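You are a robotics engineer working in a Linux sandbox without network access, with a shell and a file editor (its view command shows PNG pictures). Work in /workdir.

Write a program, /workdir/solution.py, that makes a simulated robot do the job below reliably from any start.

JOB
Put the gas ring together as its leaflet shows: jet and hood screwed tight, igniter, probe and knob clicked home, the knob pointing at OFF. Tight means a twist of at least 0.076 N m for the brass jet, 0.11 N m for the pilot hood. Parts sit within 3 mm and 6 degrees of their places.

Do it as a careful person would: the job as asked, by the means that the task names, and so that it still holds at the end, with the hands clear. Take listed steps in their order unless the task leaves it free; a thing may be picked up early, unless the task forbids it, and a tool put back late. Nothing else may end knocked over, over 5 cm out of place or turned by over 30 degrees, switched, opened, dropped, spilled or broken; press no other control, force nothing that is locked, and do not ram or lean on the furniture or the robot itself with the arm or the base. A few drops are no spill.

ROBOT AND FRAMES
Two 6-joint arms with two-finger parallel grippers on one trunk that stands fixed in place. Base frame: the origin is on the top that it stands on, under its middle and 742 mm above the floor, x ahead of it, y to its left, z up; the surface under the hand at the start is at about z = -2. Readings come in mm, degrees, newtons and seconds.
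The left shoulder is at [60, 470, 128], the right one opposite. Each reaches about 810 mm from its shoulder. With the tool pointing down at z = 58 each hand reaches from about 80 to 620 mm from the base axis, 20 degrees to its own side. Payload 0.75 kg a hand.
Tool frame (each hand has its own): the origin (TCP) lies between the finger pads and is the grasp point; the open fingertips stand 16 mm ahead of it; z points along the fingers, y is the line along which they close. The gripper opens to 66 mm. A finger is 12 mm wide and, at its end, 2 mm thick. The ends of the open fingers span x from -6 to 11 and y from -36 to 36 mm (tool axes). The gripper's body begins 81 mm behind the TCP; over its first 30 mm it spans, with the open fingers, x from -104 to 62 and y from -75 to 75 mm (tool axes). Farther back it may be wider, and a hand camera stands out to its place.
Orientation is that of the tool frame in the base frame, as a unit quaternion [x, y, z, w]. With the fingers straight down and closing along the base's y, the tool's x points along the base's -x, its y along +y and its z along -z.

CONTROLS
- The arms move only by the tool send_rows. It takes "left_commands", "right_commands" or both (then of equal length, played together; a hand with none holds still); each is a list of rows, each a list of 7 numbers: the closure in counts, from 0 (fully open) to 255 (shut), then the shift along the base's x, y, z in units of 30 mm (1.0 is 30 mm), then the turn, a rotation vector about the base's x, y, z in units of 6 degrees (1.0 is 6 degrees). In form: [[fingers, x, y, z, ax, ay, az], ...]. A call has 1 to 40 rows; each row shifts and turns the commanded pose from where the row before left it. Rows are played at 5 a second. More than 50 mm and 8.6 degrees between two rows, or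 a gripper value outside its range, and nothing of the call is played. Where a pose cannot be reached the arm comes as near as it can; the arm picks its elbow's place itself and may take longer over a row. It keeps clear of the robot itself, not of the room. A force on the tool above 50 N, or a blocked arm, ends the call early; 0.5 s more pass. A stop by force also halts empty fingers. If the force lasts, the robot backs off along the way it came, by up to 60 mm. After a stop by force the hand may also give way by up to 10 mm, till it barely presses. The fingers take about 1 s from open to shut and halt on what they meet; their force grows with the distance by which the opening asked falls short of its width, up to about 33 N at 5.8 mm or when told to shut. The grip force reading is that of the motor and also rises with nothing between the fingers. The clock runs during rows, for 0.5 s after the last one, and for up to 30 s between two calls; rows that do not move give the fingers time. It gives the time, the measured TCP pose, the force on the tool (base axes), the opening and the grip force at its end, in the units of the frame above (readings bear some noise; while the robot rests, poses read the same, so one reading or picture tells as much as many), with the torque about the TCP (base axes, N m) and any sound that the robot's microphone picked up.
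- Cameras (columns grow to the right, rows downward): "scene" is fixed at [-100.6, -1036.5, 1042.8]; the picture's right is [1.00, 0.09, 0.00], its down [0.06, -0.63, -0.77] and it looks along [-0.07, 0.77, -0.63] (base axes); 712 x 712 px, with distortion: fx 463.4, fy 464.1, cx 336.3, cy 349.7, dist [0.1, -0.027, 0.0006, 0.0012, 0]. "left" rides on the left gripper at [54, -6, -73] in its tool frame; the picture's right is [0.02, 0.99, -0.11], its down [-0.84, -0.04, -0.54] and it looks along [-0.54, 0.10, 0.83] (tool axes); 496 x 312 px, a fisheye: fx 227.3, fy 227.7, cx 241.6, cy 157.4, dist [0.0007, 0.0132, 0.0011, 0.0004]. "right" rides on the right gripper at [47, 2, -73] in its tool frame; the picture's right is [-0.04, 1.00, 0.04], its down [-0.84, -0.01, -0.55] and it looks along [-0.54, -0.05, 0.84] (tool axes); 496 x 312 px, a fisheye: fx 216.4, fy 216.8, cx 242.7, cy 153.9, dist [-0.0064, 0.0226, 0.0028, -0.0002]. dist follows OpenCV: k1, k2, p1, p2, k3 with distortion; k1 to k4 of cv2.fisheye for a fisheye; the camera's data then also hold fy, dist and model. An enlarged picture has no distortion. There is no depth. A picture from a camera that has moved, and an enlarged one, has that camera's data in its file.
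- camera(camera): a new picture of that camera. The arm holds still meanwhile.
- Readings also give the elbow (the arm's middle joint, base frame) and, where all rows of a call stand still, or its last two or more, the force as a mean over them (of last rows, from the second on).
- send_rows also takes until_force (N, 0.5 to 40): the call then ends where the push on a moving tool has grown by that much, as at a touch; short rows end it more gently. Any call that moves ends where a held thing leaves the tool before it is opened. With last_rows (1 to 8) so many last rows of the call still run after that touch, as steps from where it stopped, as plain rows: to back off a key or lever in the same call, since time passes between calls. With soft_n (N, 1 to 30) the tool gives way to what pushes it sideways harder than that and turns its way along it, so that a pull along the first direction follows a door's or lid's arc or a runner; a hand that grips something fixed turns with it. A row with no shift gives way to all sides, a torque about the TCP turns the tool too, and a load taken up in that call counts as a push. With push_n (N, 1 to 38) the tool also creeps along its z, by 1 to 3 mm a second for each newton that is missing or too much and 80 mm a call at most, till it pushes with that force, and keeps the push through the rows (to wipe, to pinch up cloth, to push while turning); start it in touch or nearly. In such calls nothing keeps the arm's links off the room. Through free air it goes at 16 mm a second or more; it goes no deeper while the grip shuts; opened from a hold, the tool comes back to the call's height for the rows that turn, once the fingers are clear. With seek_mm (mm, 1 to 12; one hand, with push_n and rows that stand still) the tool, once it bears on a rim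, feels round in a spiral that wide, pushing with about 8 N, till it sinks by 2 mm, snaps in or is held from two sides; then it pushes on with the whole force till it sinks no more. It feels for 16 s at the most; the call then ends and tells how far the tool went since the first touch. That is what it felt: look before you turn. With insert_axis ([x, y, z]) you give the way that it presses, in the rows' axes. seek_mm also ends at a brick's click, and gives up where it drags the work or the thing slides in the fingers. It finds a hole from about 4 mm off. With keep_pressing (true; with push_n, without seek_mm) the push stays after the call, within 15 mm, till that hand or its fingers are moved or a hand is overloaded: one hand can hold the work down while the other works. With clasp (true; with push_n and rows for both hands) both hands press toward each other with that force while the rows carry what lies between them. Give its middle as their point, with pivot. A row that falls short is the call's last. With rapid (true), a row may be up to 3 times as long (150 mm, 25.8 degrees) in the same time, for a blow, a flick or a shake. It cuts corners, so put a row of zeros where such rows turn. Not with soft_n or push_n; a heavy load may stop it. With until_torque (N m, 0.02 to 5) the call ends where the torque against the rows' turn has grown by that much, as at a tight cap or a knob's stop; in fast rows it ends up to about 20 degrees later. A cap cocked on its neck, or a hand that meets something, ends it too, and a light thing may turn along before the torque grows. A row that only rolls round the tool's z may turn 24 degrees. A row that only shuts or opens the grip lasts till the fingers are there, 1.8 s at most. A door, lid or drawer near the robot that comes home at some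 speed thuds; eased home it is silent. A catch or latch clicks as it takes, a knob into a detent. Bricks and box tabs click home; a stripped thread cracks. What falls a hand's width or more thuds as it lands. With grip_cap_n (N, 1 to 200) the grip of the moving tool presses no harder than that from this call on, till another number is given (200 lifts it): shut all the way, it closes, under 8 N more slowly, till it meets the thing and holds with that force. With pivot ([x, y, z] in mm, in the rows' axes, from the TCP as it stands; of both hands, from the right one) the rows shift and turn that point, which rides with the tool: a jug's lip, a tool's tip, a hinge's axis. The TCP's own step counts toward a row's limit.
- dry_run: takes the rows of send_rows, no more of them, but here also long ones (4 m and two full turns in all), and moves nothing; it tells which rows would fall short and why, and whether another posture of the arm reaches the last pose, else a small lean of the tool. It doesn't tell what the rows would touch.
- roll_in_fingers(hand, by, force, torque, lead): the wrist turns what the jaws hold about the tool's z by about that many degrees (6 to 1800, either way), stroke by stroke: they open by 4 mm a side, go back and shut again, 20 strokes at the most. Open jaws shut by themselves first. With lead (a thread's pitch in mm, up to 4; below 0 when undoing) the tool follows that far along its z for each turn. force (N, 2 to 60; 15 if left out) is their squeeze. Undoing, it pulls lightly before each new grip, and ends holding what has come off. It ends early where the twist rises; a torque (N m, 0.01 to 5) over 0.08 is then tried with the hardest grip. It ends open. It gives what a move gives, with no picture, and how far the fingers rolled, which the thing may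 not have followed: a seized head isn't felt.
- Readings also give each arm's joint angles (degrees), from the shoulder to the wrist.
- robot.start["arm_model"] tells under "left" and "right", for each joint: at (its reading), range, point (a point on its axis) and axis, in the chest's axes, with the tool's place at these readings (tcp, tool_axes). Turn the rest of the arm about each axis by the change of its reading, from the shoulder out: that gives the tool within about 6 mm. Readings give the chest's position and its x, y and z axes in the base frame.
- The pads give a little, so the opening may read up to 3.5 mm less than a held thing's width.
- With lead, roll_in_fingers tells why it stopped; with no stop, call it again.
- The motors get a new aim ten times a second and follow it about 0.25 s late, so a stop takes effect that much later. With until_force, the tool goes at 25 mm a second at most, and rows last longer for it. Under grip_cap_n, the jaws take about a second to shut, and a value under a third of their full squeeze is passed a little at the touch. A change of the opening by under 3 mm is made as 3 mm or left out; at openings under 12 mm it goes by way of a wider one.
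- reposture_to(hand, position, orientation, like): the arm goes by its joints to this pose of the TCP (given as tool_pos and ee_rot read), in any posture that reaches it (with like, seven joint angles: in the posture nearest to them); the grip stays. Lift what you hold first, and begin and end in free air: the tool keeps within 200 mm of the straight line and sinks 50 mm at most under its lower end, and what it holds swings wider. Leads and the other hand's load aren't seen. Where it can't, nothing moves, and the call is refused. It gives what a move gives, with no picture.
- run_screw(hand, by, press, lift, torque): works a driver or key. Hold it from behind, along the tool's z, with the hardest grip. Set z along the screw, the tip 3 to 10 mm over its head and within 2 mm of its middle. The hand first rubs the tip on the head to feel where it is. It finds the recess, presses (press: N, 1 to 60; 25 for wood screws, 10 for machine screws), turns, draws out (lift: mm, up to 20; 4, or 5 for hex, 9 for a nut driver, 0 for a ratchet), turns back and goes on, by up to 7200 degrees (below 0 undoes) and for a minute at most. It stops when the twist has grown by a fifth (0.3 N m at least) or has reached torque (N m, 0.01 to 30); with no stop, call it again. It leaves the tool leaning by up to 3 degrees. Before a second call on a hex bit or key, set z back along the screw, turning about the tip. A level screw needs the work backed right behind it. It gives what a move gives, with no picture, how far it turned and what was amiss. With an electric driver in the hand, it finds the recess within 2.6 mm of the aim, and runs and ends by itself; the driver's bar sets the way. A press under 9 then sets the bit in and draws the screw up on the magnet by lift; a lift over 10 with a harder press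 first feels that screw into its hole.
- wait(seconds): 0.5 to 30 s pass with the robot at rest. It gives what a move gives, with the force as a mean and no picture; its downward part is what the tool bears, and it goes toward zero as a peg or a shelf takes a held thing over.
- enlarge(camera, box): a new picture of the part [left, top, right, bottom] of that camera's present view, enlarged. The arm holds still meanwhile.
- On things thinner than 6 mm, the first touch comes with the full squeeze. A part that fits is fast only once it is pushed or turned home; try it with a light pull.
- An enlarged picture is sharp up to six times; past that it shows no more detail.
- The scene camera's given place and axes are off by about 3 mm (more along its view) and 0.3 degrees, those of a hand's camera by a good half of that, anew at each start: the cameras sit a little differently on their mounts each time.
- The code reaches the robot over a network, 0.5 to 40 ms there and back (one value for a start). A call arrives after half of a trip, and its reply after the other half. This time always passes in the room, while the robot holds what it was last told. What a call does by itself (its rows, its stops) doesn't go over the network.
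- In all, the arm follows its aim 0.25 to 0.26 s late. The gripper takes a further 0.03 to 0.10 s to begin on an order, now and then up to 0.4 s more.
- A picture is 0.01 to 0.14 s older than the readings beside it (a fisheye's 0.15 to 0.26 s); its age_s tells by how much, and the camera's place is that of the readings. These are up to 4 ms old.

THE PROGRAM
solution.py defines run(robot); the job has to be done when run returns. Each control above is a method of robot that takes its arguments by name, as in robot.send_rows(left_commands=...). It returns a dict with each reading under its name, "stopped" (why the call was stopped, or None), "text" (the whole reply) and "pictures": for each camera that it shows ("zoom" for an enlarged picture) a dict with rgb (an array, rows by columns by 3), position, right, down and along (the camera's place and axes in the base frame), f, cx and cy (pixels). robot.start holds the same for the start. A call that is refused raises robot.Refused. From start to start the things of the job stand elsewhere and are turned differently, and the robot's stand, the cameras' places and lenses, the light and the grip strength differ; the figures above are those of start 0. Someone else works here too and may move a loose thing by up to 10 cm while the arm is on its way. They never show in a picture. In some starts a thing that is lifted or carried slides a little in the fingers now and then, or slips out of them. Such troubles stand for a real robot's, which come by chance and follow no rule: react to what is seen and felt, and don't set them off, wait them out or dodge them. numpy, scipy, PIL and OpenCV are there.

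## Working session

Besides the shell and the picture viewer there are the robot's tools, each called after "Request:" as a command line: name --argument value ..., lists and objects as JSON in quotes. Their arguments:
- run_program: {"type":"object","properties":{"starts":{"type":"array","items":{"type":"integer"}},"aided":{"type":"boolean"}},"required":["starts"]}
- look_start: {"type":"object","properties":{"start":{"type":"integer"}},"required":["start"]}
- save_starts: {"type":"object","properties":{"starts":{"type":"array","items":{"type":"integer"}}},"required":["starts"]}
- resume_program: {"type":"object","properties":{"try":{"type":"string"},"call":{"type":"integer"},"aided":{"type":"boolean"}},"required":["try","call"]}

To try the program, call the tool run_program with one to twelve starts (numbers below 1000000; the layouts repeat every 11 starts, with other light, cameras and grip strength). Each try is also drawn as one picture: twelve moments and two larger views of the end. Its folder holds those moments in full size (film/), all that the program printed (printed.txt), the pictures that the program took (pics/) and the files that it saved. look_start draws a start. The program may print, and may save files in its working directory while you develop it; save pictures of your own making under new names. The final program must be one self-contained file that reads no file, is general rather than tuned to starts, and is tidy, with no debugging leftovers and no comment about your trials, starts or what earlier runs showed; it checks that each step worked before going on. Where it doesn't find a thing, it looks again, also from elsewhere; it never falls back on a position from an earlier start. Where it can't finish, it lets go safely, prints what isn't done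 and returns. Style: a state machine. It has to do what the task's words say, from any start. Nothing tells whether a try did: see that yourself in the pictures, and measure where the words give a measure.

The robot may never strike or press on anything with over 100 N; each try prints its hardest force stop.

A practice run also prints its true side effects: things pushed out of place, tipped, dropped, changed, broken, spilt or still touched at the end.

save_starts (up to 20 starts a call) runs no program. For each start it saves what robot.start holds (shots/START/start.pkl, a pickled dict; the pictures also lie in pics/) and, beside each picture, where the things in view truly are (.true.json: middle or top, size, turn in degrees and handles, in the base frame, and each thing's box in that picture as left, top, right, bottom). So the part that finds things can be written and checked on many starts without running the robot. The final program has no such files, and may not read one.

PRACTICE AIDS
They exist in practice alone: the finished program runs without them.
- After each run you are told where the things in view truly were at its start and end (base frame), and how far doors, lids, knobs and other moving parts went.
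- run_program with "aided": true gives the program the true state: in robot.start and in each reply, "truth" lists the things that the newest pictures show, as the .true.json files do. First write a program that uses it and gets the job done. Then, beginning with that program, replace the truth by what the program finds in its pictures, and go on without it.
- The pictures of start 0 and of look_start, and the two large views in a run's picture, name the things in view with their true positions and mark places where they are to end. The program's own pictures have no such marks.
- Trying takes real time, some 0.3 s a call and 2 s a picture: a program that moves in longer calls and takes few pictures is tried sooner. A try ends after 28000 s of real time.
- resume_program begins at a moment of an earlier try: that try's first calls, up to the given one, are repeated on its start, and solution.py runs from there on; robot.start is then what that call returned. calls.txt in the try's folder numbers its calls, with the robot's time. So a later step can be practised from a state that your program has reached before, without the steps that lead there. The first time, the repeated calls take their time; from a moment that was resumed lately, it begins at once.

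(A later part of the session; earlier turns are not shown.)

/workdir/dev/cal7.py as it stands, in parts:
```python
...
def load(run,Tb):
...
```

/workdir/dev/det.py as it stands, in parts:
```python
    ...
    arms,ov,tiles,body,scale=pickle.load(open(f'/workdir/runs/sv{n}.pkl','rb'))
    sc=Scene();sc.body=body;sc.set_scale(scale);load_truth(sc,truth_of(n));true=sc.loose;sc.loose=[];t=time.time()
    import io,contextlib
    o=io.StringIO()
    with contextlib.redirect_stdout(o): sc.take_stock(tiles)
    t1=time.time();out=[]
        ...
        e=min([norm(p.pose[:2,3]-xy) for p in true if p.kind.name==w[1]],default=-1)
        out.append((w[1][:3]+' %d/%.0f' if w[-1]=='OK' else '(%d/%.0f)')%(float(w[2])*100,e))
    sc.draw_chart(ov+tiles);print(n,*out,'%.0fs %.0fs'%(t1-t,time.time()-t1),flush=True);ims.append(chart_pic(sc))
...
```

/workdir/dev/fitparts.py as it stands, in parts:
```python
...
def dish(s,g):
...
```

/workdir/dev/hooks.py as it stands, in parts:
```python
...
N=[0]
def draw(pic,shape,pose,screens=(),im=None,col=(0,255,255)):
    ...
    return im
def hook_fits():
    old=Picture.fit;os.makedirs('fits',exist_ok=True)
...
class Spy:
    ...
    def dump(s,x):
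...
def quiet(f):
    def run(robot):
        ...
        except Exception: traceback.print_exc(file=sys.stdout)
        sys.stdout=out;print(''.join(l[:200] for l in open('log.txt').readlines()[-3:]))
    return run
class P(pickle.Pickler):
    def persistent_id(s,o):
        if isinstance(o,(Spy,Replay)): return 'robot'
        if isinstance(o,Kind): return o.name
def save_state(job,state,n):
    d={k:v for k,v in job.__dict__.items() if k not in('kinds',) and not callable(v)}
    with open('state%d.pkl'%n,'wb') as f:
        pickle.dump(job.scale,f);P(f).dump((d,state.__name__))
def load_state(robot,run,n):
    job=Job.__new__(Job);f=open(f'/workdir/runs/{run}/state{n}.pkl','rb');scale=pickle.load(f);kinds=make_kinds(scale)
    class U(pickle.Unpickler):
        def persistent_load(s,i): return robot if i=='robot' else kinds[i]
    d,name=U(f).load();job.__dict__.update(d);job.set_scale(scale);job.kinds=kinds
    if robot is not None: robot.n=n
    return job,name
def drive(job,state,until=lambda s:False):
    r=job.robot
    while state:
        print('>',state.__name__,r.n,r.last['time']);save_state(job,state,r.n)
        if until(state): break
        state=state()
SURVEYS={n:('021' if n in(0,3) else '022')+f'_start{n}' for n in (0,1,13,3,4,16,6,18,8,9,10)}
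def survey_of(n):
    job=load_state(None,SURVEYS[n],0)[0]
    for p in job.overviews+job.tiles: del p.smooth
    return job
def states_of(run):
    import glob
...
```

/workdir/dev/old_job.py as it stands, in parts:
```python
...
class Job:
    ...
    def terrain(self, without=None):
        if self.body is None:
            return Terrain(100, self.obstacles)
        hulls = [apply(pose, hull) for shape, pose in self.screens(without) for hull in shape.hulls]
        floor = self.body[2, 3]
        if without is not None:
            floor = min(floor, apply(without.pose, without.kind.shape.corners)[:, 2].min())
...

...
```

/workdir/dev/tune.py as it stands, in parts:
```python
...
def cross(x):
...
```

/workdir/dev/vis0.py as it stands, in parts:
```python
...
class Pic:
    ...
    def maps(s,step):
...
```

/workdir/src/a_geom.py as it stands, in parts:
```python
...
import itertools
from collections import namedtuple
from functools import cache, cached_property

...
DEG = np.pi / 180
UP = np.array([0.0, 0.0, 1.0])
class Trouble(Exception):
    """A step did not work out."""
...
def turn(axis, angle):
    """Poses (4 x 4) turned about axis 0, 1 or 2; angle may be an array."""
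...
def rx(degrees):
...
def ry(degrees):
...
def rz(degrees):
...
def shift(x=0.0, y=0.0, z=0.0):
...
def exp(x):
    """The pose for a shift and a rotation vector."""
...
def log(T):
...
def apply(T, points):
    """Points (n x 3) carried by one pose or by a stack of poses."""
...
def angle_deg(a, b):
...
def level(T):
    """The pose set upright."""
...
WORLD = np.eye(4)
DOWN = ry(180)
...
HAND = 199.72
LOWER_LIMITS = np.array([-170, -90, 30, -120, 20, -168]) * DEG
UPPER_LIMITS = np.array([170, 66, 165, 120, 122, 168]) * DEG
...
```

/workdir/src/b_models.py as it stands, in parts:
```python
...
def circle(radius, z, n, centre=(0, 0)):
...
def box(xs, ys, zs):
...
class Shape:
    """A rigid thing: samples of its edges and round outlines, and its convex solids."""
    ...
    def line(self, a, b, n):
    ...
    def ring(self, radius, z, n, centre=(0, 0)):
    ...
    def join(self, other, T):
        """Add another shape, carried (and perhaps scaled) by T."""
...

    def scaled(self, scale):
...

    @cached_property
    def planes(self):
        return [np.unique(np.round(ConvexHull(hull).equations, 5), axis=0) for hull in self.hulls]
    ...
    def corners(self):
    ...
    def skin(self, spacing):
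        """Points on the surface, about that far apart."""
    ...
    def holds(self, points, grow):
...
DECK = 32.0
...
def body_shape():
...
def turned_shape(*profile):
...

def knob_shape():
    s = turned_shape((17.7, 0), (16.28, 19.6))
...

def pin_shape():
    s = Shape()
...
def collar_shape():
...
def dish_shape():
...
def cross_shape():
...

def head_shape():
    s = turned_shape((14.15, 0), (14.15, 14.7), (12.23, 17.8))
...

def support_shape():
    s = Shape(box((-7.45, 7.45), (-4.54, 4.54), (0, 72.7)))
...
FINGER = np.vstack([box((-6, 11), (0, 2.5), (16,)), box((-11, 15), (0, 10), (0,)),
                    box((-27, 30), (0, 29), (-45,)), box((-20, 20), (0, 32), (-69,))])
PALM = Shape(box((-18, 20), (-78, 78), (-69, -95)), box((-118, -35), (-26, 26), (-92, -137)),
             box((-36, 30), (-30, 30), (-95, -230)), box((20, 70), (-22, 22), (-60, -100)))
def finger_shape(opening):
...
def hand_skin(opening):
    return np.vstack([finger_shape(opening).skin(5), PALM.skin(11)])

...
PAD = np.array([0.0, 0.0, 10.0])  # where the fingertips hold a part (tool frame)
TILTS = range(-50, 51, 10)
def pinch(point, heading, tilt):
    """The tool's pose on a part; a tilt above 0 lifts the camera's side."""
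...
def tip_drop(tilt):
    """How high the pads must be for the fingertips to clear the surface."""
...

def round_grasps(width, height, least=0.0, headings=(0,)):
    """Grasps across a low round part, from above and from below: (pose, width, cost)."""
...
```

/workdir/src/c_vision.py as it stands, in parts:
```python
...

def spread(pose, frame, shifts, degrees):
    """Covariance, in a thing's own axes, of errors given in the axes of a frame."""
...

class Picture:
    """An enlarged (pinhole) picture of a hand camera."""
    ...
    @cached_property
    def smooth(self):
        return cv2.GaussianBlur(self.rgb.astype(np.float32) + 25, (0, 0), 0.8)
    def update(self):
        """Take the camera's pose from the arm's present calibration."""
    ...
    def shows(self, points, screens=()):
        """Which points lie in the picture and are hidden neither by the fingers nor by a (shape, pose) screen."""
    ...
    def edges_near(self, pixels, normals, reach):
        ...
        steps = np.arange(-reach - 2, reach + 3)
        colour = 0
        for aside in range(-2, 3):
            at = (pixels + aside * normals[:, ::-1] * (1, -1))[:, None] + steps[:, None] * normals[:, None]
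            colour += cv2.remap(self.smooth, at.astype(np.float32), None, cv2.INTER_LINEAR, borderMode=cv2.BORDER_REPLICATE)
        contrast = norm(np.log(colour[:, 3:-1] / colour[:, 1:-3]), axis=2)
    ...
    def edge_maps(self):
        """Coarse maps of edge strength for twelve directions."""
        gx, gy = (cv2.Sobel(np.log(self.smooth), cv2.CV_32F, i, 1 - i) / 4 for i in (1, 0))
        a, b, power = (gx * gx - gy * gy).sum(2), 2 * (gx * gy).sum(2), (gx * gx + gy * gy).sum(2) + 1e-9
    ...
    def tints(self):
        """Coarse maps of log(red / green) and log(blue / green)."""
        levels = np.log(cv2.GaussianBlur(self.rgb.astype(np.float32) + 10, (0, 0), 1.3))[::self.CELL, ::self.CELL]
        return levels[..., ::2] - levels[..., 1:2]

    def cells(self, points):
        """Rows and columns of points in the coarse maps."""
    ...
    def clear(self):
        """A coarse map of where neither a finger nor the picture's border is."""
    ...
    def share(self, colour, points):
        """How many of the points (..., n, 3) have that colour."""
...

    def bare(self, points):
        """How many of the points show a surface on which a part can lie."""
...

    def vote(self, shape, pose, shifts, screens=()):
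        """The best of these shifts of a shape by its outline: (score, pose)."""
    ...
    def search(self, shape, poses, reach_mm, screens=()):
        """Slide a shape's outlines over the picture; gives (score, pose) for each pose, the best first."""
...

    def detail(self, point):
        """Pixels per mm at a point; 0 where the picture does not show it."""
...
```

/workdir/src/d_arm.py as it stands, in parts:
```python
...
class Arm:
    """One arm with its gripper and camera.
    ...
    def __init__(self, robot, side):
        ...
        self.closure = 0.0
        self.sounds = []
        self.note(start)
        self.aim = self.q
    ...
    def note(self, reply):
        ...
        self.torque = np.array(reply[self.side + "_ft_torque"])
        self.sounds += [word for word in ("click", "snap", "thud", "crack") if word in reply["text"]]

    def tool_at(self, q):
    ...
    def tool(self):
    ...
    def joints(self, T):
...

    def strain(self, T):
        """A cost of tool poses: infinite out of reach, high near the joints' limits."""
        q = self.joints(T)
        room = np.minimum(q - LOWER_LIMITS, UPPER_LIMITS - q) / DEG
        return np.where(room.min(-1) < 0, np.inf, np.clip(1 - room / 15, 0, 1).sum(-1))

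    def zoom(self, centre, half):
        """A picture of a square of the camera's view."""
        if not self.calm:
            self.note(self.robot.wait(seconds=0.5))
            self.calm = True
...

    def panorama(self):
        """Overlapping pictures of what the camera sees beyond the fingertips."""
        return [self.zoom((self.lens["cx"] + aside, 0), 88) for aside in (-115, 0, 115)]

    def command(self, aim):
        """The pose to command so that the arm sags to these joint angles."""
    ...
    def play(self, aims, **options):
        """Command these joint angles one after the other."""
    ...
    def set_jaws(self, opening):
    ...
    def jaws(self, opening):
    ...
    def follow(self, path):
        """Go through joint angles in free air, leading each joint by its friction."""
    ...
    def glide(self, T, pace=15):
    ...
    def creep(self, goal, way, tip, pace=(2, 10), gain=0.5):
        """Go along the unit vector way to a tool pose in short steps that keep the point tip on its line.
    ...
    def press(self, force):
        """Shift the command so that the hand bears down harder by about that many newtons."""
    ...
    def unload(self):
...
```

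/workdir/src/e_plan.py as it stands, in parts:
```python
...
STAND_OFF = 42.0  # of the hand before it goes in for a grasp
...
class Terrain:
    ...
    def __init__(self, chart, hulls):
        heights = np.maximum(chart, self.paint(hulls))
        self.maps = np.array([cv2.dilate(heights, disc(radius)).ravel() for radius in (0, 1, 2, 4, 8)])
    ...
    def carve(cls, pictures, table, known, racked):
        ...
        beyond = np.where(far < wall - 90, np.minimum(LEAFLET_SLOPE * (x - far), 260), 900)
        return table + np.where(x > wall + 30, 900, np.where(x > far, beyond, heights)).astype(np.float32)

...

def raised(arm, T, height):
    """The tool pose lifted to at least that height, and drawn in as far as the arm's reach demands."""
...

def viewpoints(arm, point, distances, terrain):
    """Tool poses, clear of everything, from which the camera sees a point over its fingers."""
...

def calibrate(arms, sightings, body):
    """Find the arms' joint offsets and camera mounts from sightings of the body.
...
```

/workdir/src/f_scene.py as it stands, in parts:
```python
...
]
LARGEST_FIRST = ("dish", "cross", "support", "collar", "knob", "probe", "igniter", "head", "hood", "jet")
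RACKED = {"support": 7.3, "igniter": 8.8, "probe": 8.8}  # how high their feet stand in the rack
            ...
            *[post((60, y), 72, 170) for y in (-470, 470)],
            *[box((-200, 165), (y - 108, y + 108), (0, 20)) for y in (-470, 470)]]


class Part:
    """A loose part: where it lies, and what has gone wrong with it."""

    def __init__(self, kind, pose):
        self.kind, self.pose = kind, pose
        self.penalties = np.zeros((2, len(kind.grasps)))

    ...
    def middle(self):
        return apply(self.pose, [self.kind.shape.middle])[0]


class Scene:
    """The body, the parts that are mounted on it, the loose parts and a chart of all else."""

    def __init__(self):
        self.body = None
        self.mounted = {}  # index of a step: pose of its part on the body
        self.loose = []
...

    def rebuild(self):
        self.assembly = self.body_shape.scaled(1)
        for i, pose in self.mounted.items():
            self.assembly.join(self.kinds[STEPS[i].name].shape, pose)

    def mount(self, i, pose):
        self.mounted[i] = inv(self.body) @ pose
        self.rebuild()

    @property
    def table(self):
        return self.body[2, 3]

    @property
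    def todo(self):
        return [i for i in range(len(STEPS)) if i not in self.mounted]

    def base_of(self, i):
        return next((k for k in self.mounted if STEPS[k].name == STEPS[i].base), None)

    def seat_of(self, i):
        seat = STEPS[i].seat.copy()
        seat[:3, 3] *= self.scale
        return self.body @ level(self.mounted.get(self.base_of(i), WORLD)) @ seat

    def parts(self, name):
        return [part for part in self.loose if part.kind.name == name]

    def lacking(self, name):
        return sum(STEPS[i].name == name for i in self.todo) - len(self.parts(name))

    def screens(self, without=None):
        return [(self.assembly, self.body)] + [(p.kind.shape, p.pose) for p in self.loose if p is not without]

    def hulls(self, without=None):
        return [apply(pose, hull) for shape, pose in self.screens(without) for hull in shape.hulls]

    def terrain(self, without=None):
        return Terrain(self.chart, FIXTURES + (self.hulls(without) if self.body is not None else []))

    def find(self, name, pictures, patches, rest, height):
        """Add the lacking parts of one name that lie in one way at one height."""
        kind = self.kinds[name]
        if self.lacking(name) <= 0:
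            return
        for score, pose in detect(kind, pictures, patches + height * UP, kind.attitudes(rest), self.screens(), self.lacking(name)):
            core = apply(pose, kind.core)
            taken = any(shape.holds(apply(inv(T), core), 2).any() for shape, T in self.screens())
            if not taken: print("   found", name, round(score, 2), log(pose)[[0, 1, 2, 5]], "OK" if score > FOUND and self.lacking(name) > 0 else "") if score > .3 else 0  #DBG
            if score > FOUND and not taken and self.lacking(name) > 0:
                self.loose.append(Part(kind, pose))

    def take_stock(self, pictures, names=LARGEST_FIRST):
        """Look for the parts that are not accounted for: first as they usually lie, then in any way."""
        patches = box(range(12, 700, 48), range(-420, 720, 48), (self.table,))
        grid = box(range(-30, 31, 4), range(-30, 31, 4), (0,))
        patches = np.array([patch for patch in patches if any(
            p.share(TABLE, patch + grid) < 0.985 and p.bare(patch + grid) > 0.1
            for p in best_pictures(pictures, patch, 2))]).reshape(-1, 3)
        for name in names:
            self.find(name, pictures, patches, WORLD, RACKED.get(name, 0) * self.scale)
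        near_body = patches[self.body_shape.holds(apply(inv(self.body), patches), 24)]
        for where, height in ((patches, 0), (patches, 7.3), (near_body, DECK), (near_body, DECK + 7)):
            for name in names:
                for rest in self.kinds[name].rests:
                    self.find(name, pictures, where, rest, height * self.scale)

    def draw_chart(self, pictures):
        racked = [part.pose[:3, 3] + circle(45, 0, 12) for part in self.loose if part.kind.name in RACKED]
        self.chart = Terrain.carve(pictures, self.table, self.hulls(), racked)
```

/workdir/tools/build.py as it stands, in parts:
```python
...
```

```bash
cd /workdir && cat > /tmp/e1.py <<'E'
import sys; sys.path.insert(0,'/workdir/tools')
from ed import *
between('src/b_models.py','def knob_shape','def pin_shape','''def knob_mark():
    s = Shape()
    for y in (-1.45, 1.45):
        s.line((4, y, 21.85), (15.8, y, 21.85), 10)
    return s


def head_holes():
    s = Shape()
    for centre in circle(8.1, 0, 12)[:, :2]:
        s.ring(0.88, 18.05, 6, centre)
    return s


''')
between('src/b_models.py','def head_shape','def support_shape','')
sub('src/b_models.py','''    return np.vstack([finger_shape(opening).skin(5), PALM.skin(11)])''',
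'''    """Points on the hand, set forward by a margin."""
    return np.vstack([finger_shape(opening).skin(5) + UP, PALM.skin(11) + 6 * UP])''')
between('src/b_models.py','def round_grasps',None,'''def lying_grasps(z, heading, width, depth):
    """Grasps of a part that lies on its side; a corner of the fingertips goes that far past its axis."""
    grasps = []
    for tilt in (-140, -130, -90, -50, -40, 40, 50, 90, 130, 140):
        grasp, side = pinch((0, 0, z), 0, tilt), -np.sign(tilt)
        excess = np.max(side * apply(grasp, FINGER[:4])[:, 0]) - depth
        grasps.append((rz(heading) @ shift(-side * max(excess, 0)) @ grasp, width, 4))
    return grasps


def round_grasps(width, height, least=0.0, headings=(0,)):
    """Grasps across a low part, from above, from below and from the side: (pose, width, cost)."""
    grasps = []
    for heading, tilt in itertools.product(headings, TILTS):
        z = max(least, tip_drop(tilt))
        grasps.append((pinch((0, 0, z), heading, tilt), width, 0))
        grasps.append((pinch((0, 0, height - z), heading, tilt + 180), width, 1))
    return grasps + [grasp for heading in headings for grasp in lying_grasps(0.7 * height, heading, width, width / 2 - 2)]


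def pin_grasps():
    upright = [(pinch((0, 0, z), 0, tilt), 11.6, cost) for tilt in TILTS for z, cost in ((22, 0), (30, 0.5))]
    return upright + lying_grasps(27, 0, 11.6, 4.4)


def support_grasps():
    grasps = [(pinch((-1, 0, 70), heading, tilt), 9.1, 0) for heading in (0, 180) for tilt in TILTS]
    return grasps + lying_grasps(46, 90, 14.9, 3.3) + lying_grasps(46, 270, 14.9, 3.3)


# Ranges of log(red / green), log(blue / green) and log(green), less those of the table.
TABLE = (-0.09, -0.08, -1.2), (0.075, 0.075, 0.8)
CREAM = (0.17, -0.32, -0.8), (0.62, 0.06, 2)  # the body's enamel and the wooden rack
BRASS = (0.1, -2, -0.7), (0.75, -0.2, 2)
COPPER = (0.5, -2, -1.6), (2, -0.12, 0.4)
RED = (0.65, -0.6, -2), (3, 0.6, 1)


def grey(darkest, brightest):
    return (0.07, -0.01, darkest), (0.38, 0.32, brightest)


class Kind:
    """A sort of part.

    opening: of the jaws on the way to it.  depth: how far it slides on after
    the first touch.  hover: the height over its seat from which it is let down.
    proud: how high it may stand before it is fastened.  folds: its symmetry
    about z.  rests: the ways it can lie.  marks: fine edges, tried at each spin.
    """

    def __init__(self, scale, name, shape, colour, grasps, opening, depth, hover,
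                 proud=0, folds=24, rests=(0, 180, 90), marks=Shape(), spins=(0,)):
        self.name, self.colour, self.opening = name, colour, opening
        self.shape = shape.scaled(scale)
        self.marked = shape.scaled(scale).join(marks.scaled(scale), WORLD)
        self.depth, self.hover, self.proud = depth * scale, hover * scale, proud * scale
        self.turns, self.spins = rz(np.arange(folds) * 360 / folds), rz(spins)
        self.grasps, self.widths, self.costs = (np.array(column, float) for column in zip(*grasps))
        self.grasps[:, :3, 3] += (scale - 1) * apply(self.grasps, [PAD])[:, 0]
        self.widths *= scale
        self.rests = [shift(z=-apply(R, self.shape.corners)[:, 2].min()) @ R for R in rx(rests)]
        self.skin = self.shape.skin(6)
        core = np.vstack([0.4 * hull.mean(0) + 0.6 * hull for hull in self.shape.hulls if np.ptp(hull[:, 0]) > 8 * scale])
        self.core = core[np.linspace(0, len(core) - 1, 14).astype(int)]

    @property
    def round(self):
        return len(self.turns) > 4

    def attitudes(self, rest, step=10):
        """The headings of a way of lying that give different outlines."""
        span = 360 if abs(rest[2, 2]) < 0.9 else 1 if self.round or len(self.spins) > 1 else 360 // len(self.turns)
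        return rz(range(0, span, step)) @ shift(*-apply(rest, [self.shape.middle])[0, :2]) @ rest

    def nearest(self, pose, other):
        """Of the poses that look like pose, the one that is turned least from the other."""
        alike = pose @ self.turns
        return alike[(alike[:, :3, 0] @ other[:3, 0]).argmax()]


def make_kinds(scale):
    kind = partial(Kind, scale)
    pin = dict(shape=pin_shape(), grasps=pin_grasps(), opening=32, depth=7.4, hover=22, proud=2.5, rests=(0, 90))
    kinds = [
        kind("jet", turned_shape((8.8, 0), (8.8, 12.7), (6.14, 15.1)), BRASS, round_grasps(17.6, 15.1),
             opening=36, depth=7.5, hover=22, proud=4.5),
        kind("igniter", colour=grey(0, 2), **pin),
        kind("probe", colour=COPPER, **pin),
        kind("collar", collar_shape(), ((0.02, -0.05, -3), (0.38, 0.32, 0.7)), round_grasps(33.6, 37.2, 30),
             opening=52, depth=9.1, hover=66, folds=4),
        kind("dish", dish_shape(), grey(-3, 0.4), [(pinch((0, y, 19.5), 0, t), 2.9, 0) for y in (-76, 76) for t in (-10, 0, 10)],
             opening=18, depth=5.7, hover=76, rests=(0,)),
        kind("cross", cross_shape(), ((0.09, -2, -1), (0.6, 0.32, 0.7)),
             [(pinch((0, 0, 26 + abs(t) / 12), 45, t), 16.6, 0) for t in TILTS],
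             opening=32, depth=5.8, hover=30, folds=4, rests=(0,)),
        kind("head", turned_shape((14.15, 0), (14.15, 14.7), (12.23, 17.8)), grey(-0.9, 0.6), round_grasps(28.2, 17.8, 9),
             opening=44, depth=8.5, hover=23, marks=head_holes(), spins=range(-15, 15, 5)),
        kind("hood", turned_shape((11.05, 0), (11.05, 11.15), (8.42, 13.8)), grey(-0.3, 2), round_grasps(22.1, 13.8),
             opening=38, depth=6.3, hover=21, proud=3.6),
        kind("support", support_shape(), grey(-3, 0), support_grasps(),
             opening=28, depth=16.7, hover=31, folds=1, rests=(0, 90, -90)),
        kind("knob", turned_shape((17.7, 0), (16.28, 19.6)), RED, round_grasps(34.2, 21, 11, range(0, 360, 15)),
             opening=52, depth=11.9, hover=26, proud=7, folds=1, marks=knob_mark(), spins=range(0, 360, 3)),
    ]
    return {kind.name: kind for kind in kinds}
''')
sub('src/a_geom.py','cache, cached_property','cache, cached_property, partial')
between('src/c_vision.py','def spread','class Picture','''def spread(pose, shifts, degrees, frame=None):
    """Covariance, in a thing's own axes, of its errors along and about the axes of a frame (upright by default)."""
    T = inv(pose) @ (shift(*pose[:3, 3]) if frame is None else frame)
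    A = np.kron(np.eye(2), T[:3, :3])
    A[:3, 3:] = np.cross(T[:3, 3], T[:3, :3].T).T
    A *= np.r_[shifts, np.multiply(degrees, DEG)]
    return A @ A.T


def camera_pose(data):
    T = shift(*data["position"])
    T[:3, :3] = Rotation.from_matrix(np.c_[data["right"], data["down"], data["along"]]).as_matrix()
    return T


''')
sub('src/c_vision.py','''    @cached_property
    def smooth(self):''','''    def smooth(self):''',
'''        colour = 0
''','''        smooth, colour = self.smooth(), 0
''','cv2.remap(self.smooth,','cv2.remap(smooth,','np.log(self.smooth)','np.log(self.smooth())',
'''log(red / green) and log(blue / green)."""''','''log(red / green), log(blue / green) and log(green)."""''',
'return levels[..., ::2] - levels[..., 1:2]','return np.dstack([levels[..., ::2] - levels[..., 1:2], levels[..., 1]])')
between('src/c_vision.py','    def bare(','    def vote','')
between('src/c_vision.py','    def detail(',None,'''    def match(self, kind, guesses, reach_mm, shifts, degrees, frame=None, screens=()):
        """The best fit of a part near some guesses, of which the first is the likeliest."""
        poses = [guess @ spin for guess in guesses for spin in kind.spins]
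        first = self.search(kind.marked, poses[:len(kind.spins)], reach_mm, screens)[:2]
        others = self.search(kind.marked, poses[len(kind.spins):], reach_mm, screens)[:3] if len(guesses) > 1 else []
        fits = []
        for k, (_, start) in enumerate(first + others):
            prior = min(poses, key=lambda pose: norm(pose[:3, :3] - start[:3, :3]))
            fit = self.fit(kind.marked, prior, spread(prior, shifts, degrees, frame), start, screens, 9)
            fits.append((fit.score + 0.03 * (k < len(first)), fit))
        best = max(fits, key=lambda item: item[0])[1]
        if kind.round:
            spin = inv(best.pose) @ guesses[0]
            best = best._replace(pose=best.pose @ turn(2, np.arctan2(spin[1, 0] - spin[0, 1], spin[0, 0] + spin[1, 1])))
        return best

    def detail(self, points):
        """Pixels per mm on some points; 0 where the picture does not show them."""
        X = apply(self.view, points).mean(0)
        return (self.clear[self.cells(points)].mean() > 0.8) * self.f / np.sqrt(norm(X) * abs(X[2]))


def table_tint(pictures):
    """The table is the greenest large thing in view."""
    tints = np.vstack([picture.tints[picture.clear] for picture in pictures])
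    rough = np.median(tints[tints[:, 0] < np.percentile(tints[:, 0], 20)], axis=0)
    return np.median(tints[abs(tints - rough)[:, :2].max(1) < 0.06], axis=0)


def best_pictures(pictures, points, count):
    """The pictures that show some points best, each from another place."""
    rays = [picture.camera[:3, 3] - points.mean(0) for picture in pictures]
    merits = [picture.detail(points) * np.sqrt(abs(ray[2]) / norm(ray)) for picture, ray in zip(pictures, rays)]
    chosen = []
    for i in np.argsort(merits)[::-1]:
        if merits[i] > max(0.5, 0.45 * max(merits)) and all(norm(rays[i] - rays[k]) > 20 for k in chosen):
            chosen.append(i)
    return [pictures[i] for i in chosen[:count]]


def locate(picture, shape, guess, reach_mm):
    """Fit a large shape whose pose is known only roughly."""
    poses = [guess @ rz(a) @ shift(z=z) for a in range(-9, 10, 3) for z in (-14, 0, 14)]
    starts = [pose for _, pose in picture.search(shape, poses, reach_mm)[:3]]
    for _ in range(2):
        best = max((picture.fit(shape, T, spread(T, [20] * 3, [8] * 3)) for T in starts), key=lambda fit: fit.score)
        starts = [best.pose]
    return best


def find_body(shape, pictures):
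    """The best fit of the body in pictures whose cameras need not be calibrated."""
    deck = box(np.linspace(-82, 148, 7), (-84, -48, 48, 84), (DECK,))
    around = np.vstack([box((-125, 190), (-60, 0, 60), (10,)), box((-50, 32, 115), (-125, 125), (10,))])
    grid, headings = box(range(40, 620, 15), range(-450, 620, 15), (0,)), rz(range(0, 180, 10))
    guesses = []
    for picture in pictures:
        merits = np.array([picture.share(CREAM, apply(T, deck) + grid[:, None])
                           + picture.share(TABLE, apply(T, around) + grid[:, None]) / 2 for T in headings])
        i, k = np.unravel_index(merits.argmax(), merits.shape)
        pose = shift(*grid[k]) @ headings[i]
        guesses.append((merits.max() * min(1, picture.detail(apply(pose, deck)) + 0.5), picture, pose))
    guesses.sort(key=lambda guess: -guess[0])
    return max((locate(picture, shape, pose @ flip, 40) for _, picture, pose in guesses[:5]
                for flip in (WORLD, shift(66) @ rz(180))), key=lambda fit: fit.score)


PATCH = box(range(-24, 24, 2), range(-24, 24, 2), (0,))


def candidates(kind, pictures, patches, attitudes, grounds):
    """Places on some patches with the colour and outline of a part: (votes, pose, picture), the best first."""
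    hits = []
    for patch in patches:
        for picture in best_pictures(pictures, patch + PATCH[::35] + kind.shape.middle * UP, 3):
            if not picture.share(kind.colour, apply(shift(*patch) @ attitudes[0], kind.core) + PATCH[::5, None]).any():
                continue
            for pose in shift(*patch) @ attitudes:
                shifts = PATCH[picture.share(kind.colour, apply(pose, kind.core) + PATCH[:, None]) > 0.55]
                halos = picture.halo(apply(pose, kind.shape.corners)) + shifts[:, None]
                shifts = shifts[sum(picture.share(colour, halos) for colour in grounds) > 0.25]
                if len(shifts):
                    hits.append((*picture.vote(kind.shape, pose, shifts), picture))
    return sorted(hits, key=lambda hit: -hit[0])


def confirm(kind, pose, first, pictures, grounds, screens):
    """Try a candidate on several pictures; gives its mean score and its better pose."""
    scores = []
    for picture in [first, *best_pictures(pictures, apply(pose, kind.shape.corners), 3)[::-1]]:
        if picture.shows(apply(pose, kind.core), screens).mean() < 0.6:
            continue
        start = picture.search(kind.shape, [pose], 5, screens)[0][1]
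        fit = picture.fit(kind.shape, pose, spread(pose, (5, 5, 0.5), (0.5, 0.5, 5)), start, screens, 6)
        pose = fit.pose if fit.score > 0.4 else pose
        halo = picture.halo(apply(fit.pose, kind.shape.corners))
        scores.append(fit.score * min(1, 0.3 + picture.share(kind.colour, apply(fit.pose, kind.core)))
                      * min(1, 0.55 + 0.6 * sum(picture.share(colour, halo) for colour in grounds)))
    return sum(scores) / max(len(scores), 2.2), pose


def detect(kind, pictures, patches, attitudes, grounds, screens, tries):
    """Look for a kind of part that lies on surfaces of some colours; gives (score, pose), the best first."""
    found, tried = [], []
    for _, pose, picture in candidates(kind, pictures, patches, attitudes, grounds):
        fresh = sum(norm(pose[:3, 3] - other) < 14 for other in tried) < 2
        if len(found) < tries and fresh and picture.shows(apply(pose, kind.core), screens).mean() > 0.6:
            tried.append(pose[:3, 3])
            found.append(confirm(kind, pose, picture, pictures, grounds, screens))
    return sorted(found, key=lambda item: -item[0])
''')
between('src/f_scene.py','    def find(self','    def draw_chart','''    def find(self, name, pictures, patches, rest, height):
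        """Add the lacking parts of one name that lie in one way at one height."""
        kind = self.kinds[name]
        if self.lacking(name) <= 0:
            return
        grounds = [TABLE] + [CREAM] * (height > 0) + [grey(-3, 0.3)] * (height > DECK)
        for score, pose in detect(kind, pictures, patches + height * self.scale * UP, kind.attitudes(rest), grounds,
                                  self.screens(), 10 + 6 * self.lacking(name)):
            core = apply(pose, kind.core)
            taken = any(shape.holds(apply(inv(T), core), 1).mean() > 0.2 for shape, T in self.screens())
            if not taken and score > .38: print("   found", name, round(score, 2), log(pose)[[0, 1, 2, 5]], "OK" if score > FOUND and self.lacking(name) > 0 else "")  #DBG
            if score > FOUND and not taken and self.lacking(name) > 0:
                self.loose.append(Part(kind, pose))

    def take_stock(self, pictures, names=LARGEST_FIRST):
        """Look for the parts that are not accounted for: first as they usually lie, then in any way."""
        patches = box(range(12, 700, 48), range(-660, 720, 48), (self.table,))
        bare = [all(p.share(TABLE, patch + 1.2 * PATCH) > 0.985 for p in best_pictures(pictures, patch + PATCH[::35], 2))
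                for patch in patches]
        patches = patches[~np.array(bare)]
        for name in names:
            self.find(name, pictures, patches, WORLD, RACKED.get(name, 0))
        on_body = patches[self.body_shape.holds(apply(inv(self.body), patches), 24)]
        for where, height in ((patches, 0), (patches, RACKED["support"]), (on_body, DECK), (on_body, DECK + 7)):
            for name in names:
                for rest in self.kinds[name].rests:
                    self.find(name, pictures, where, rest, height)

''')
sub('src/f_scene.py','"cross", "support", "collar",','"cross", "collar", "support",')
sub('dev/det.py','sc.take_stock(tiles)','sc.take_stock(tiles+ov)',"    sc=Scene();","    for p in ov: del p.tints\n    for a in arms: a.table_tint=table_tint([p for p in ov if p.arm is a])\n    sc=Scene();",
"w[1][:3]+' %d/%.0f' if","w[1][:2]+'%d/%.0f' if")
E
python3 /tmp/e1.py; python3 tools/build.py; cd dev; export OMP_NUM_THREADS=1; (python3 det.py 0 1 13 3 16 > /tmp/a.txt 2>&1 &  python3 det.py 6 18 9 10 > /tmp/b.txt 2>&1; wait); cat /tmp/a.txt /tmp/b.txt | cut -c1-400
```

```text
1222 lines
0 cr65/5 co72/3 su73/6 su73/5 su62/7 su54/7 (41/409) (38/385) kn78/-1 pr74/5 ig71/5 he67/5 he66/4 he65/5 he63/5 (42/53) (40/53) ho71/4 (38/726) je75/5 78s 11s
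1 di57/8 cr62/11 co72/11 su73/3 su71/6 su64/9 su63/7 (42/23) (41/20) kn78/-1 pr69/3 ig67/3 he66/7 he65/3 he64/6 he63/9 ho73/8 je65/2 69s 10s
13 di64/4 cr59/4 co73/2 su70/2 su65/4 su63/5 su63/3 (42/639) (41/810) (39/638) (38/505) kn78/-1 pr70/3 ig65/3 he56/3 he56/3 he56/2 he54/3 ho63/1 je70/3 71s 10s
3 di66/9 cr63/8 co69/7 su55/4 su53/435 su52/5 su51/4 (45/652) (41/391) (40/365) (38/580) kn80/-1 pr73/5 (39/555) ig66/4 he64/5 he63/6 he62/7 he62/4 (39/83) (38/83) ho69/7 (39/772) je74/4 71s 11s
16 di66/6 cr65/11 co72/8 su69/8 su68/7 su65/8 su52/37 (50/698) (45/500) (42/4) (42/4) kn76/-1 pr73/7 ig68/6 (46/315) (42/424) (39/513) (38/150) he65/8 he62/7 he56/5 he55/3 ho60/2 je73/2 68s 11s
6 di76/4 cr61/6 co71/5 su73/6 su71/6 su70/6 su68/5 (39/250) kn76/-1 pr73/6 ig68/6 he63/6 he60/6 he59/4 he57/6 ho65/5 je65/3 72s 12s
18 di67/5 cr65/3 co73/4 su68/3 su64/3 su49/383 su47/2 (42/370) kn78/-1 pr70/3 ig62/3 he61/2 he60/3 he60/4 he57/2 (40/466) je69/3 (40/466) (44/461) (42/439) (38/403) (41/413) (40/397) (39/427) (42/516) 142s 11s
9 di75/5 cr65/5 co75/4 su70/2 su67/2 su48/11 (38/15) kn78/-1 pr74/2 ig69/2 he67/5 he67/2 he62/3 he61/5 ho67/4 je68/2 su53/3 87s 10s
10 di72/3 cr61/3 co68/4 (42/615) su73/7 su66/7 su57/7 su56/6 (42/402) kn78/-1 pr75/7 ig66/8 he60/5 he60/5 he59/5 he56/4 ho69/8 (40/388) je55/5 (39/300) 78s 11s
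```

```bash
cd /workdir && cat > /tmp/e1.py <<'E'
import sys; sys.path.insert(0,'/workdir/tools')
from ed import *
between('src/c_vision.py','def confirm(',None,'''def confirm(kind, pose, pictures, grounds, screens):
    """Try a part's pose on those pictures in which nothing hides it; gives their scores and a better pose."""
    scores = []
    for picture in pictures:
        if picture.shows(apply(pose, kind.core), screens).mean() < 0.6:
            continue
        start = picture.search(kind.shape, [pose], 5, screens)[0][1]
        fit = picture.fit(kind.shape, pose, spread(pose, (5, 5, 0.5), (0.5, 0.5, 5)), start, screens, 6)
        pose = fit.pose if fit.score > 0.4 else pose
        halo = picture.halo(apply(fit.pose, kind.shape.corners))
        scores.append(fit.score * min(1, 0.3 + picture.share(kind.colour, apply(fit.pose, kind.core)))
                      * min(1, 0.55 + 0.6 * sum(picture.share(colour, halo) for colour in grounds)))
    return scores, pose


def detect(kind, pictures, patches, attitudes, grounds, screens, tries):
    """Look for a kind of part that lies on surfaces of some colours; gives (score, pose), the best first."""
    found, tried = [], []
    for _, pose, picture in candidates(kind, pictures, patches, attitudes, grounds):
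        fresh = sum(norm(pose[:3, 3] - other) < 14 for other in tried) < 2
        if len(found) < tries and fresh and picture.shows(apply(pose, kind.core), screens).mean() > 0.6:
            tried.append(pose[:3, 3])
            views = [picture, *best_pictures(pictures, apply(pose, kind.shape.corners), 3)[::-1]]
            scores, pose = confirm(kind, pose, views, grounds, screens)
            found.append((sum(scores) / max(len(scores), 2.2), pose))
    return sorted(found, key=lambda item: -item[0])
''')
sub('src/c_vision.py','.mean() > 0.8) * self.f','.mean() > 0.7) * self.f')
between('src/d_arm.py','    def strain','    def zoom','''    def strain(self, T):
        """A cost of tool poses: infinite out of reach, high near the joints' limits or the mast."""
        q = self.joints(T)
        out = (T[..., :3, 3] - HAND * T[..., :3, 2] - self.shoulder)[..., :2]
        along = np.clip(-out @ self.shoulder[:2] / (out * out).sum(-1), 0, 1)
        mast = norm(self.shoulder[:2] + along[..., None] * out, axis=-1, keepdims=True)
        room = np.concatenate([np.minimum(q - LOWER_LIMITS, UPPER_LIMITS - q) / DEG, (mast - 75) / 2], -1)
        return np.where(room.min(-1) < 0, np.inf, np.clip(1 - room / 15, 0, 1).sum(-1))

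''')
between('src/d_arm.py','    def panorama','    def command','''    def panorama(self):
        """A wide picture, and overlapping sharper ones of what lies beyond the fingertips."""
        return [self.zoom((self.lens["cx"] + aside, 0), half) for aside, half in ((0, np.inf), (-95, 72), (0, 88), (95, 72))]

''')
between('src/e_plan.py','def raised','def viewpoints','''def raised(arm, T, height, reach):
    """Joint angles for the tool pose lifted to that height, and drawn in till the wrist is within reach."""
    if height <= T[2, 3] and reach == REACH:
        return arm.joints(T)
    T = shift(z=height - T[2, 3]) @ T
    wrist = T[:3, 3] - HAND * T[:3, 2] - arm.shoulder
    excess = max(0, 1 - np.sqrt(max(reach ** 2 - wrist[2] ** 2, 200 ** 2)) / norm(wrist[:2]))
    return np.clip(arm.joints(shift(*-excess * wrist[:2]) @ T), LOWER_LIMITS - 5 * DEG, UPPER_LIMITS + 2 * DEG)


def between(a, b, n):
    """Joint angles from a to b in about n steps, the first and the last half as long."""
    return a + np.r_[(np.arange(n) + 0.5) / n, 1][:, None] * (b - a)


def find_path(arm, goal, terrain, load):
    """Joint angles that take the hand, and the points load (tool frame), up and over to above a pose."""
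    skin = np.vstack([hand_skin(20)[::2], hand_skin(66)[::2], load])
    low = max(arm.tool[2, 3], goal[2, 3])
    options = []
    for reach, height in itertools.product((REACH, 420), np.arange(low, max(low, 290) + 1, 15)):
        vias = [raised(arm, T, height, r) for T, r in ((arm.tool, REACH), (arm.tool, reach), (goal, reach), (goal, REACH))]
        path, cost = list(arm.line(arm.tool, arm.tool_at(vias[0]), 25)), 0
        for a, b in zip(vias, vias[1:]):
            if (a != b).any():
                n = int(max(norm((arm.tool_at(b) - arm.tool_at(a))[:3, 3]) / 38, abs(b - a).max() / (8 * DEG))) + 1
                path += list(between(a, b, n))
                cost = max(cost, terrain.crowding(apply(arm.tool_at(between(a, b, 3 * n)), skin) - 11 * UP).max())
        options.append((cost, -height, path))
        if cost < 1:
            break
    return min(options, key=lambda option: option[:2])[2]


''')
sub('src/f_scene.py','''    """A loose part: where it lies, and what has gone wrong with it."""

    def __init__(self, kind, pose):
        self.kind, self.pose = kind, pose
''','''    """A loose part: where it lies, how well it was seen, and which grasps of each arm have failed on it."""

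    def __init__(self, kind, pose, score=1.0):
        self.kind, self.pose, self.score = kind, pose, score
        self.seat = None  # the step in whose seat it has been left
''',
'''index of a step: pose of its part on the body''','''index of a step: pose of its part on the part that carries it''')
between('src/f_scene.py','    def rebuild','    def parts','''    def rebuild(self):
        self.assembly = self.body_shape.scaled(1)
        for shape, pose in map(self.piece, self.mounted):
            self.assembly.join(shape, inv(self.body) @ pose)

    @property
    def table(self):
        return self.body[2, 3]

    @property
    def centre(self):
        return apply(self.body, [self.body_shape.middle])[0]

    @property
    def todo(self):
        return [i for i in range(len(STEPS)) if i not in self.mounted]

    def base_of(self, i):
        """The step whose part carries that of step i; None stands for the body."""
        return next((k for k in self.mounted if STEPS[k].name == STEPS[i].base), None)

    def piece(self, i):
        """The shape and pose of a mounted part or of the body."""
        if i is None:
            return self.body_shape, self.body
        return self.kinds[STEPS[i].name].shape, self.piece(self.base_of(i))[1] @ self.mounted[i]

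    def put(self, i, pose):
        """Note where a mounted part or the body is; what it carries goes along."""
        if i is None:
            self.body = level(pose)
        else:
            self.mounted[i] = inv(self.piece(self.base_of(i))[1]) @ level(pose)
            self.rebuild()

    def seat_of(self, i):
        seat = STEPS[i].seat.copy()
        seat[:3, 3] *= self.scale
        return self.piece(self.base_of(i))[1] @ seat

    def misfit(self, i, pose):
        """How a pose differs from the seat of step i."""
        kind = self.kinds[STEPS[i].name]
        error = log(inv(kind.nearest(self.seat_of(i), pose)) @ pose)
        return Misfit(norm(error[:2]), error[2], norm(error[3:5]) / DEG, 0.0 if kind.round else error[5] / DEG)

''')
sub('src/f_scene.py','LARGEST_FIRST = ','Misfit = namedtuple("Misfit", "aside high tilt_deg turn_deg")\nLARGEST_FIRST = ',
'''        grounds = [TABLE] + [CREAM] * (height > 0) + [grey(-3, 0.3)] * (height > DECK)
        for score, pose in detect(kind, pictures, patches + height * self.scale * UP, kind.attitudes(rest), grounds,
                                  self.screens(), 10 + 6 * self.lacking(name)):''','''        for score, pose in detect(kind, pictures, patches + height * self.scale * UP, kind.attitudes(rest),
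                                  grounds_at(height), self.screens(), 10 + 6 * self.lacking(name)):''',
'''class Part:''','''def grounds_at(height):
    """The colours round a part that lies that high: table, rack or body, dish."""
    return [TABLE] + [CREAM] * (height > 4) + [grey(-3, 0.3)] * (height > DECK + 4)


class Part:''','Part(kind, pose))','Part(kind, pose, score))',
'''    def take_stock(self, pictures, names=LARGEST_FIRST):
        """Look for the parts that are not accounted for: first as they usually lie, then in any way."""
''','''    def review(self, pictures):
        """Forget the loose parts that the pictures show not to be at their places."""
        for part in [part for part in self.loose if part.seat is None]:
            views = best_pictures(pictures, apply(part.pose, part.kind.shape.corners), 3)
            scores, _ = confirm(part.kind, part.pose, views, grounds_at(part.bottom - self.table), self.screens(part))
            print("   review", part.kind.name, round(part.score, 2), np.array(scores)) if scores else 0  #DBG
            if len(scores) > 1:
                part.score = np.mean(sorted(scores)[-2:])
        self.loose = [part for part in self.loose if part.score > FOUND]

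    def take_stock(self, pictures):
        """Look for the parts that are not accounted for: first as they usually lie, then in any way."""
''','''        for name in names:
            self.find(name, pictures, patches''','''        for name in LARGEST_FIRST:
            self.find(name, pictures, patches''','for name in names:','for name in LARGEST_FIRST:',
'''[self.kind.shape.middle])[0]
''','''[self.kind.shape.middle])[0]

    @property
    def bottom(self):
        return apply(self.pose, self.kind.shape.corners)[:, 2].min()
''',
'''        return Terrain(self.chart, FIXTURES + (self.hulls(without) if self.body is not None else []))
''','''        if self.body is None:
            return Terrain(self.chart, FIXTURES)
        floor = self.table if without is None else min(self.table, without.bottom)
        return Terrain(self.chart + floor, [hull + floor * UP for hull in FIXTURES] + self.hulls(without))
''')
sub('src/e_plan.py','return table + np.where(x > wall','return np.where(x > wall','heights = np.maximum(chart, self.paint(hulls))','heights = np.maximum(chart, self.paint(hulls), dtype=np.float32)')
sub('src/f_scene.py','(0, 20)) for y','(0, 24)) for y')
E
python3 /tmp/e1.py
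cat > src/g_route.py <<'E'
# ------------------------------------------------------------------ routes

TWISTS = {"jet": 0.076, "hood": 0.11}  # N m
CLICKS = ("igniter", "probe", "knob")
RELAY = 5.0  # the cost of putting a part down for a new grasp

# One pick and place: the arm, its grasp (index and pose on the part), where the
# part goes, the step whose seat that is (None on the table), and whether it stays there.
Move = namedtuple("Move", "cost side style intent target seat final")


def square(kind, grasps):
    """Whether grasps are near enough to the part's axis for fastening it."""
    limit = 3.5 if kind.name in TWISTS else 22 if kind.name in CLICKS else 180
    return angle_deg(grasps[..., :3, 2], -UP) <= limit


class Router:
    """Finds how a part can get to a seat, by way of stops where one grasp does not do."""

    def __init__(self, scene, arms, part):
        self.scene, self.arms, self.part, self.kind = scene, arms, part, part.kind
        self.terrain = scene.terrain(part)

    def holds(self, pose):
        """For each arm and grasp: the cost of holding the part at a pose, and the best of its symmetric turns."""
        kind = self.kind
        tools = pose @ kind.turns[:, None] @ kind.grasps
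        costs = np.array([hold_costs(arm, tools, kind.opening, kind.hover, self.terrain) for arm in self.arms])
        return costs.min(1) + kind.costs / 2, costs.argmin(1)

    def free_spots(self):
        """Places on the table with room: two that both arms reach well, and one near the part."""
        bare = self.terrain.maps[0].reshape(Terrain.SIZE) < self.scene.table + 1
        spots = box(range(90, 520, 10), range(-520, 521, 10), [self.scene.table])
        room = cv2.distanceTransform(bare.astype(np.uint8), cv2.DIST_L2, 5)[tuple(Terrain.cells(spots).T)] * Terrain.CELL
        room -= max(self.kind.opening / 2, norm(self.kind.shape.corners[:, :2], axis=1).max())
        reaches = np.array([norm(spots[:, :2] - arm.shoulder[:2], axis=1) for arm in self.arms])
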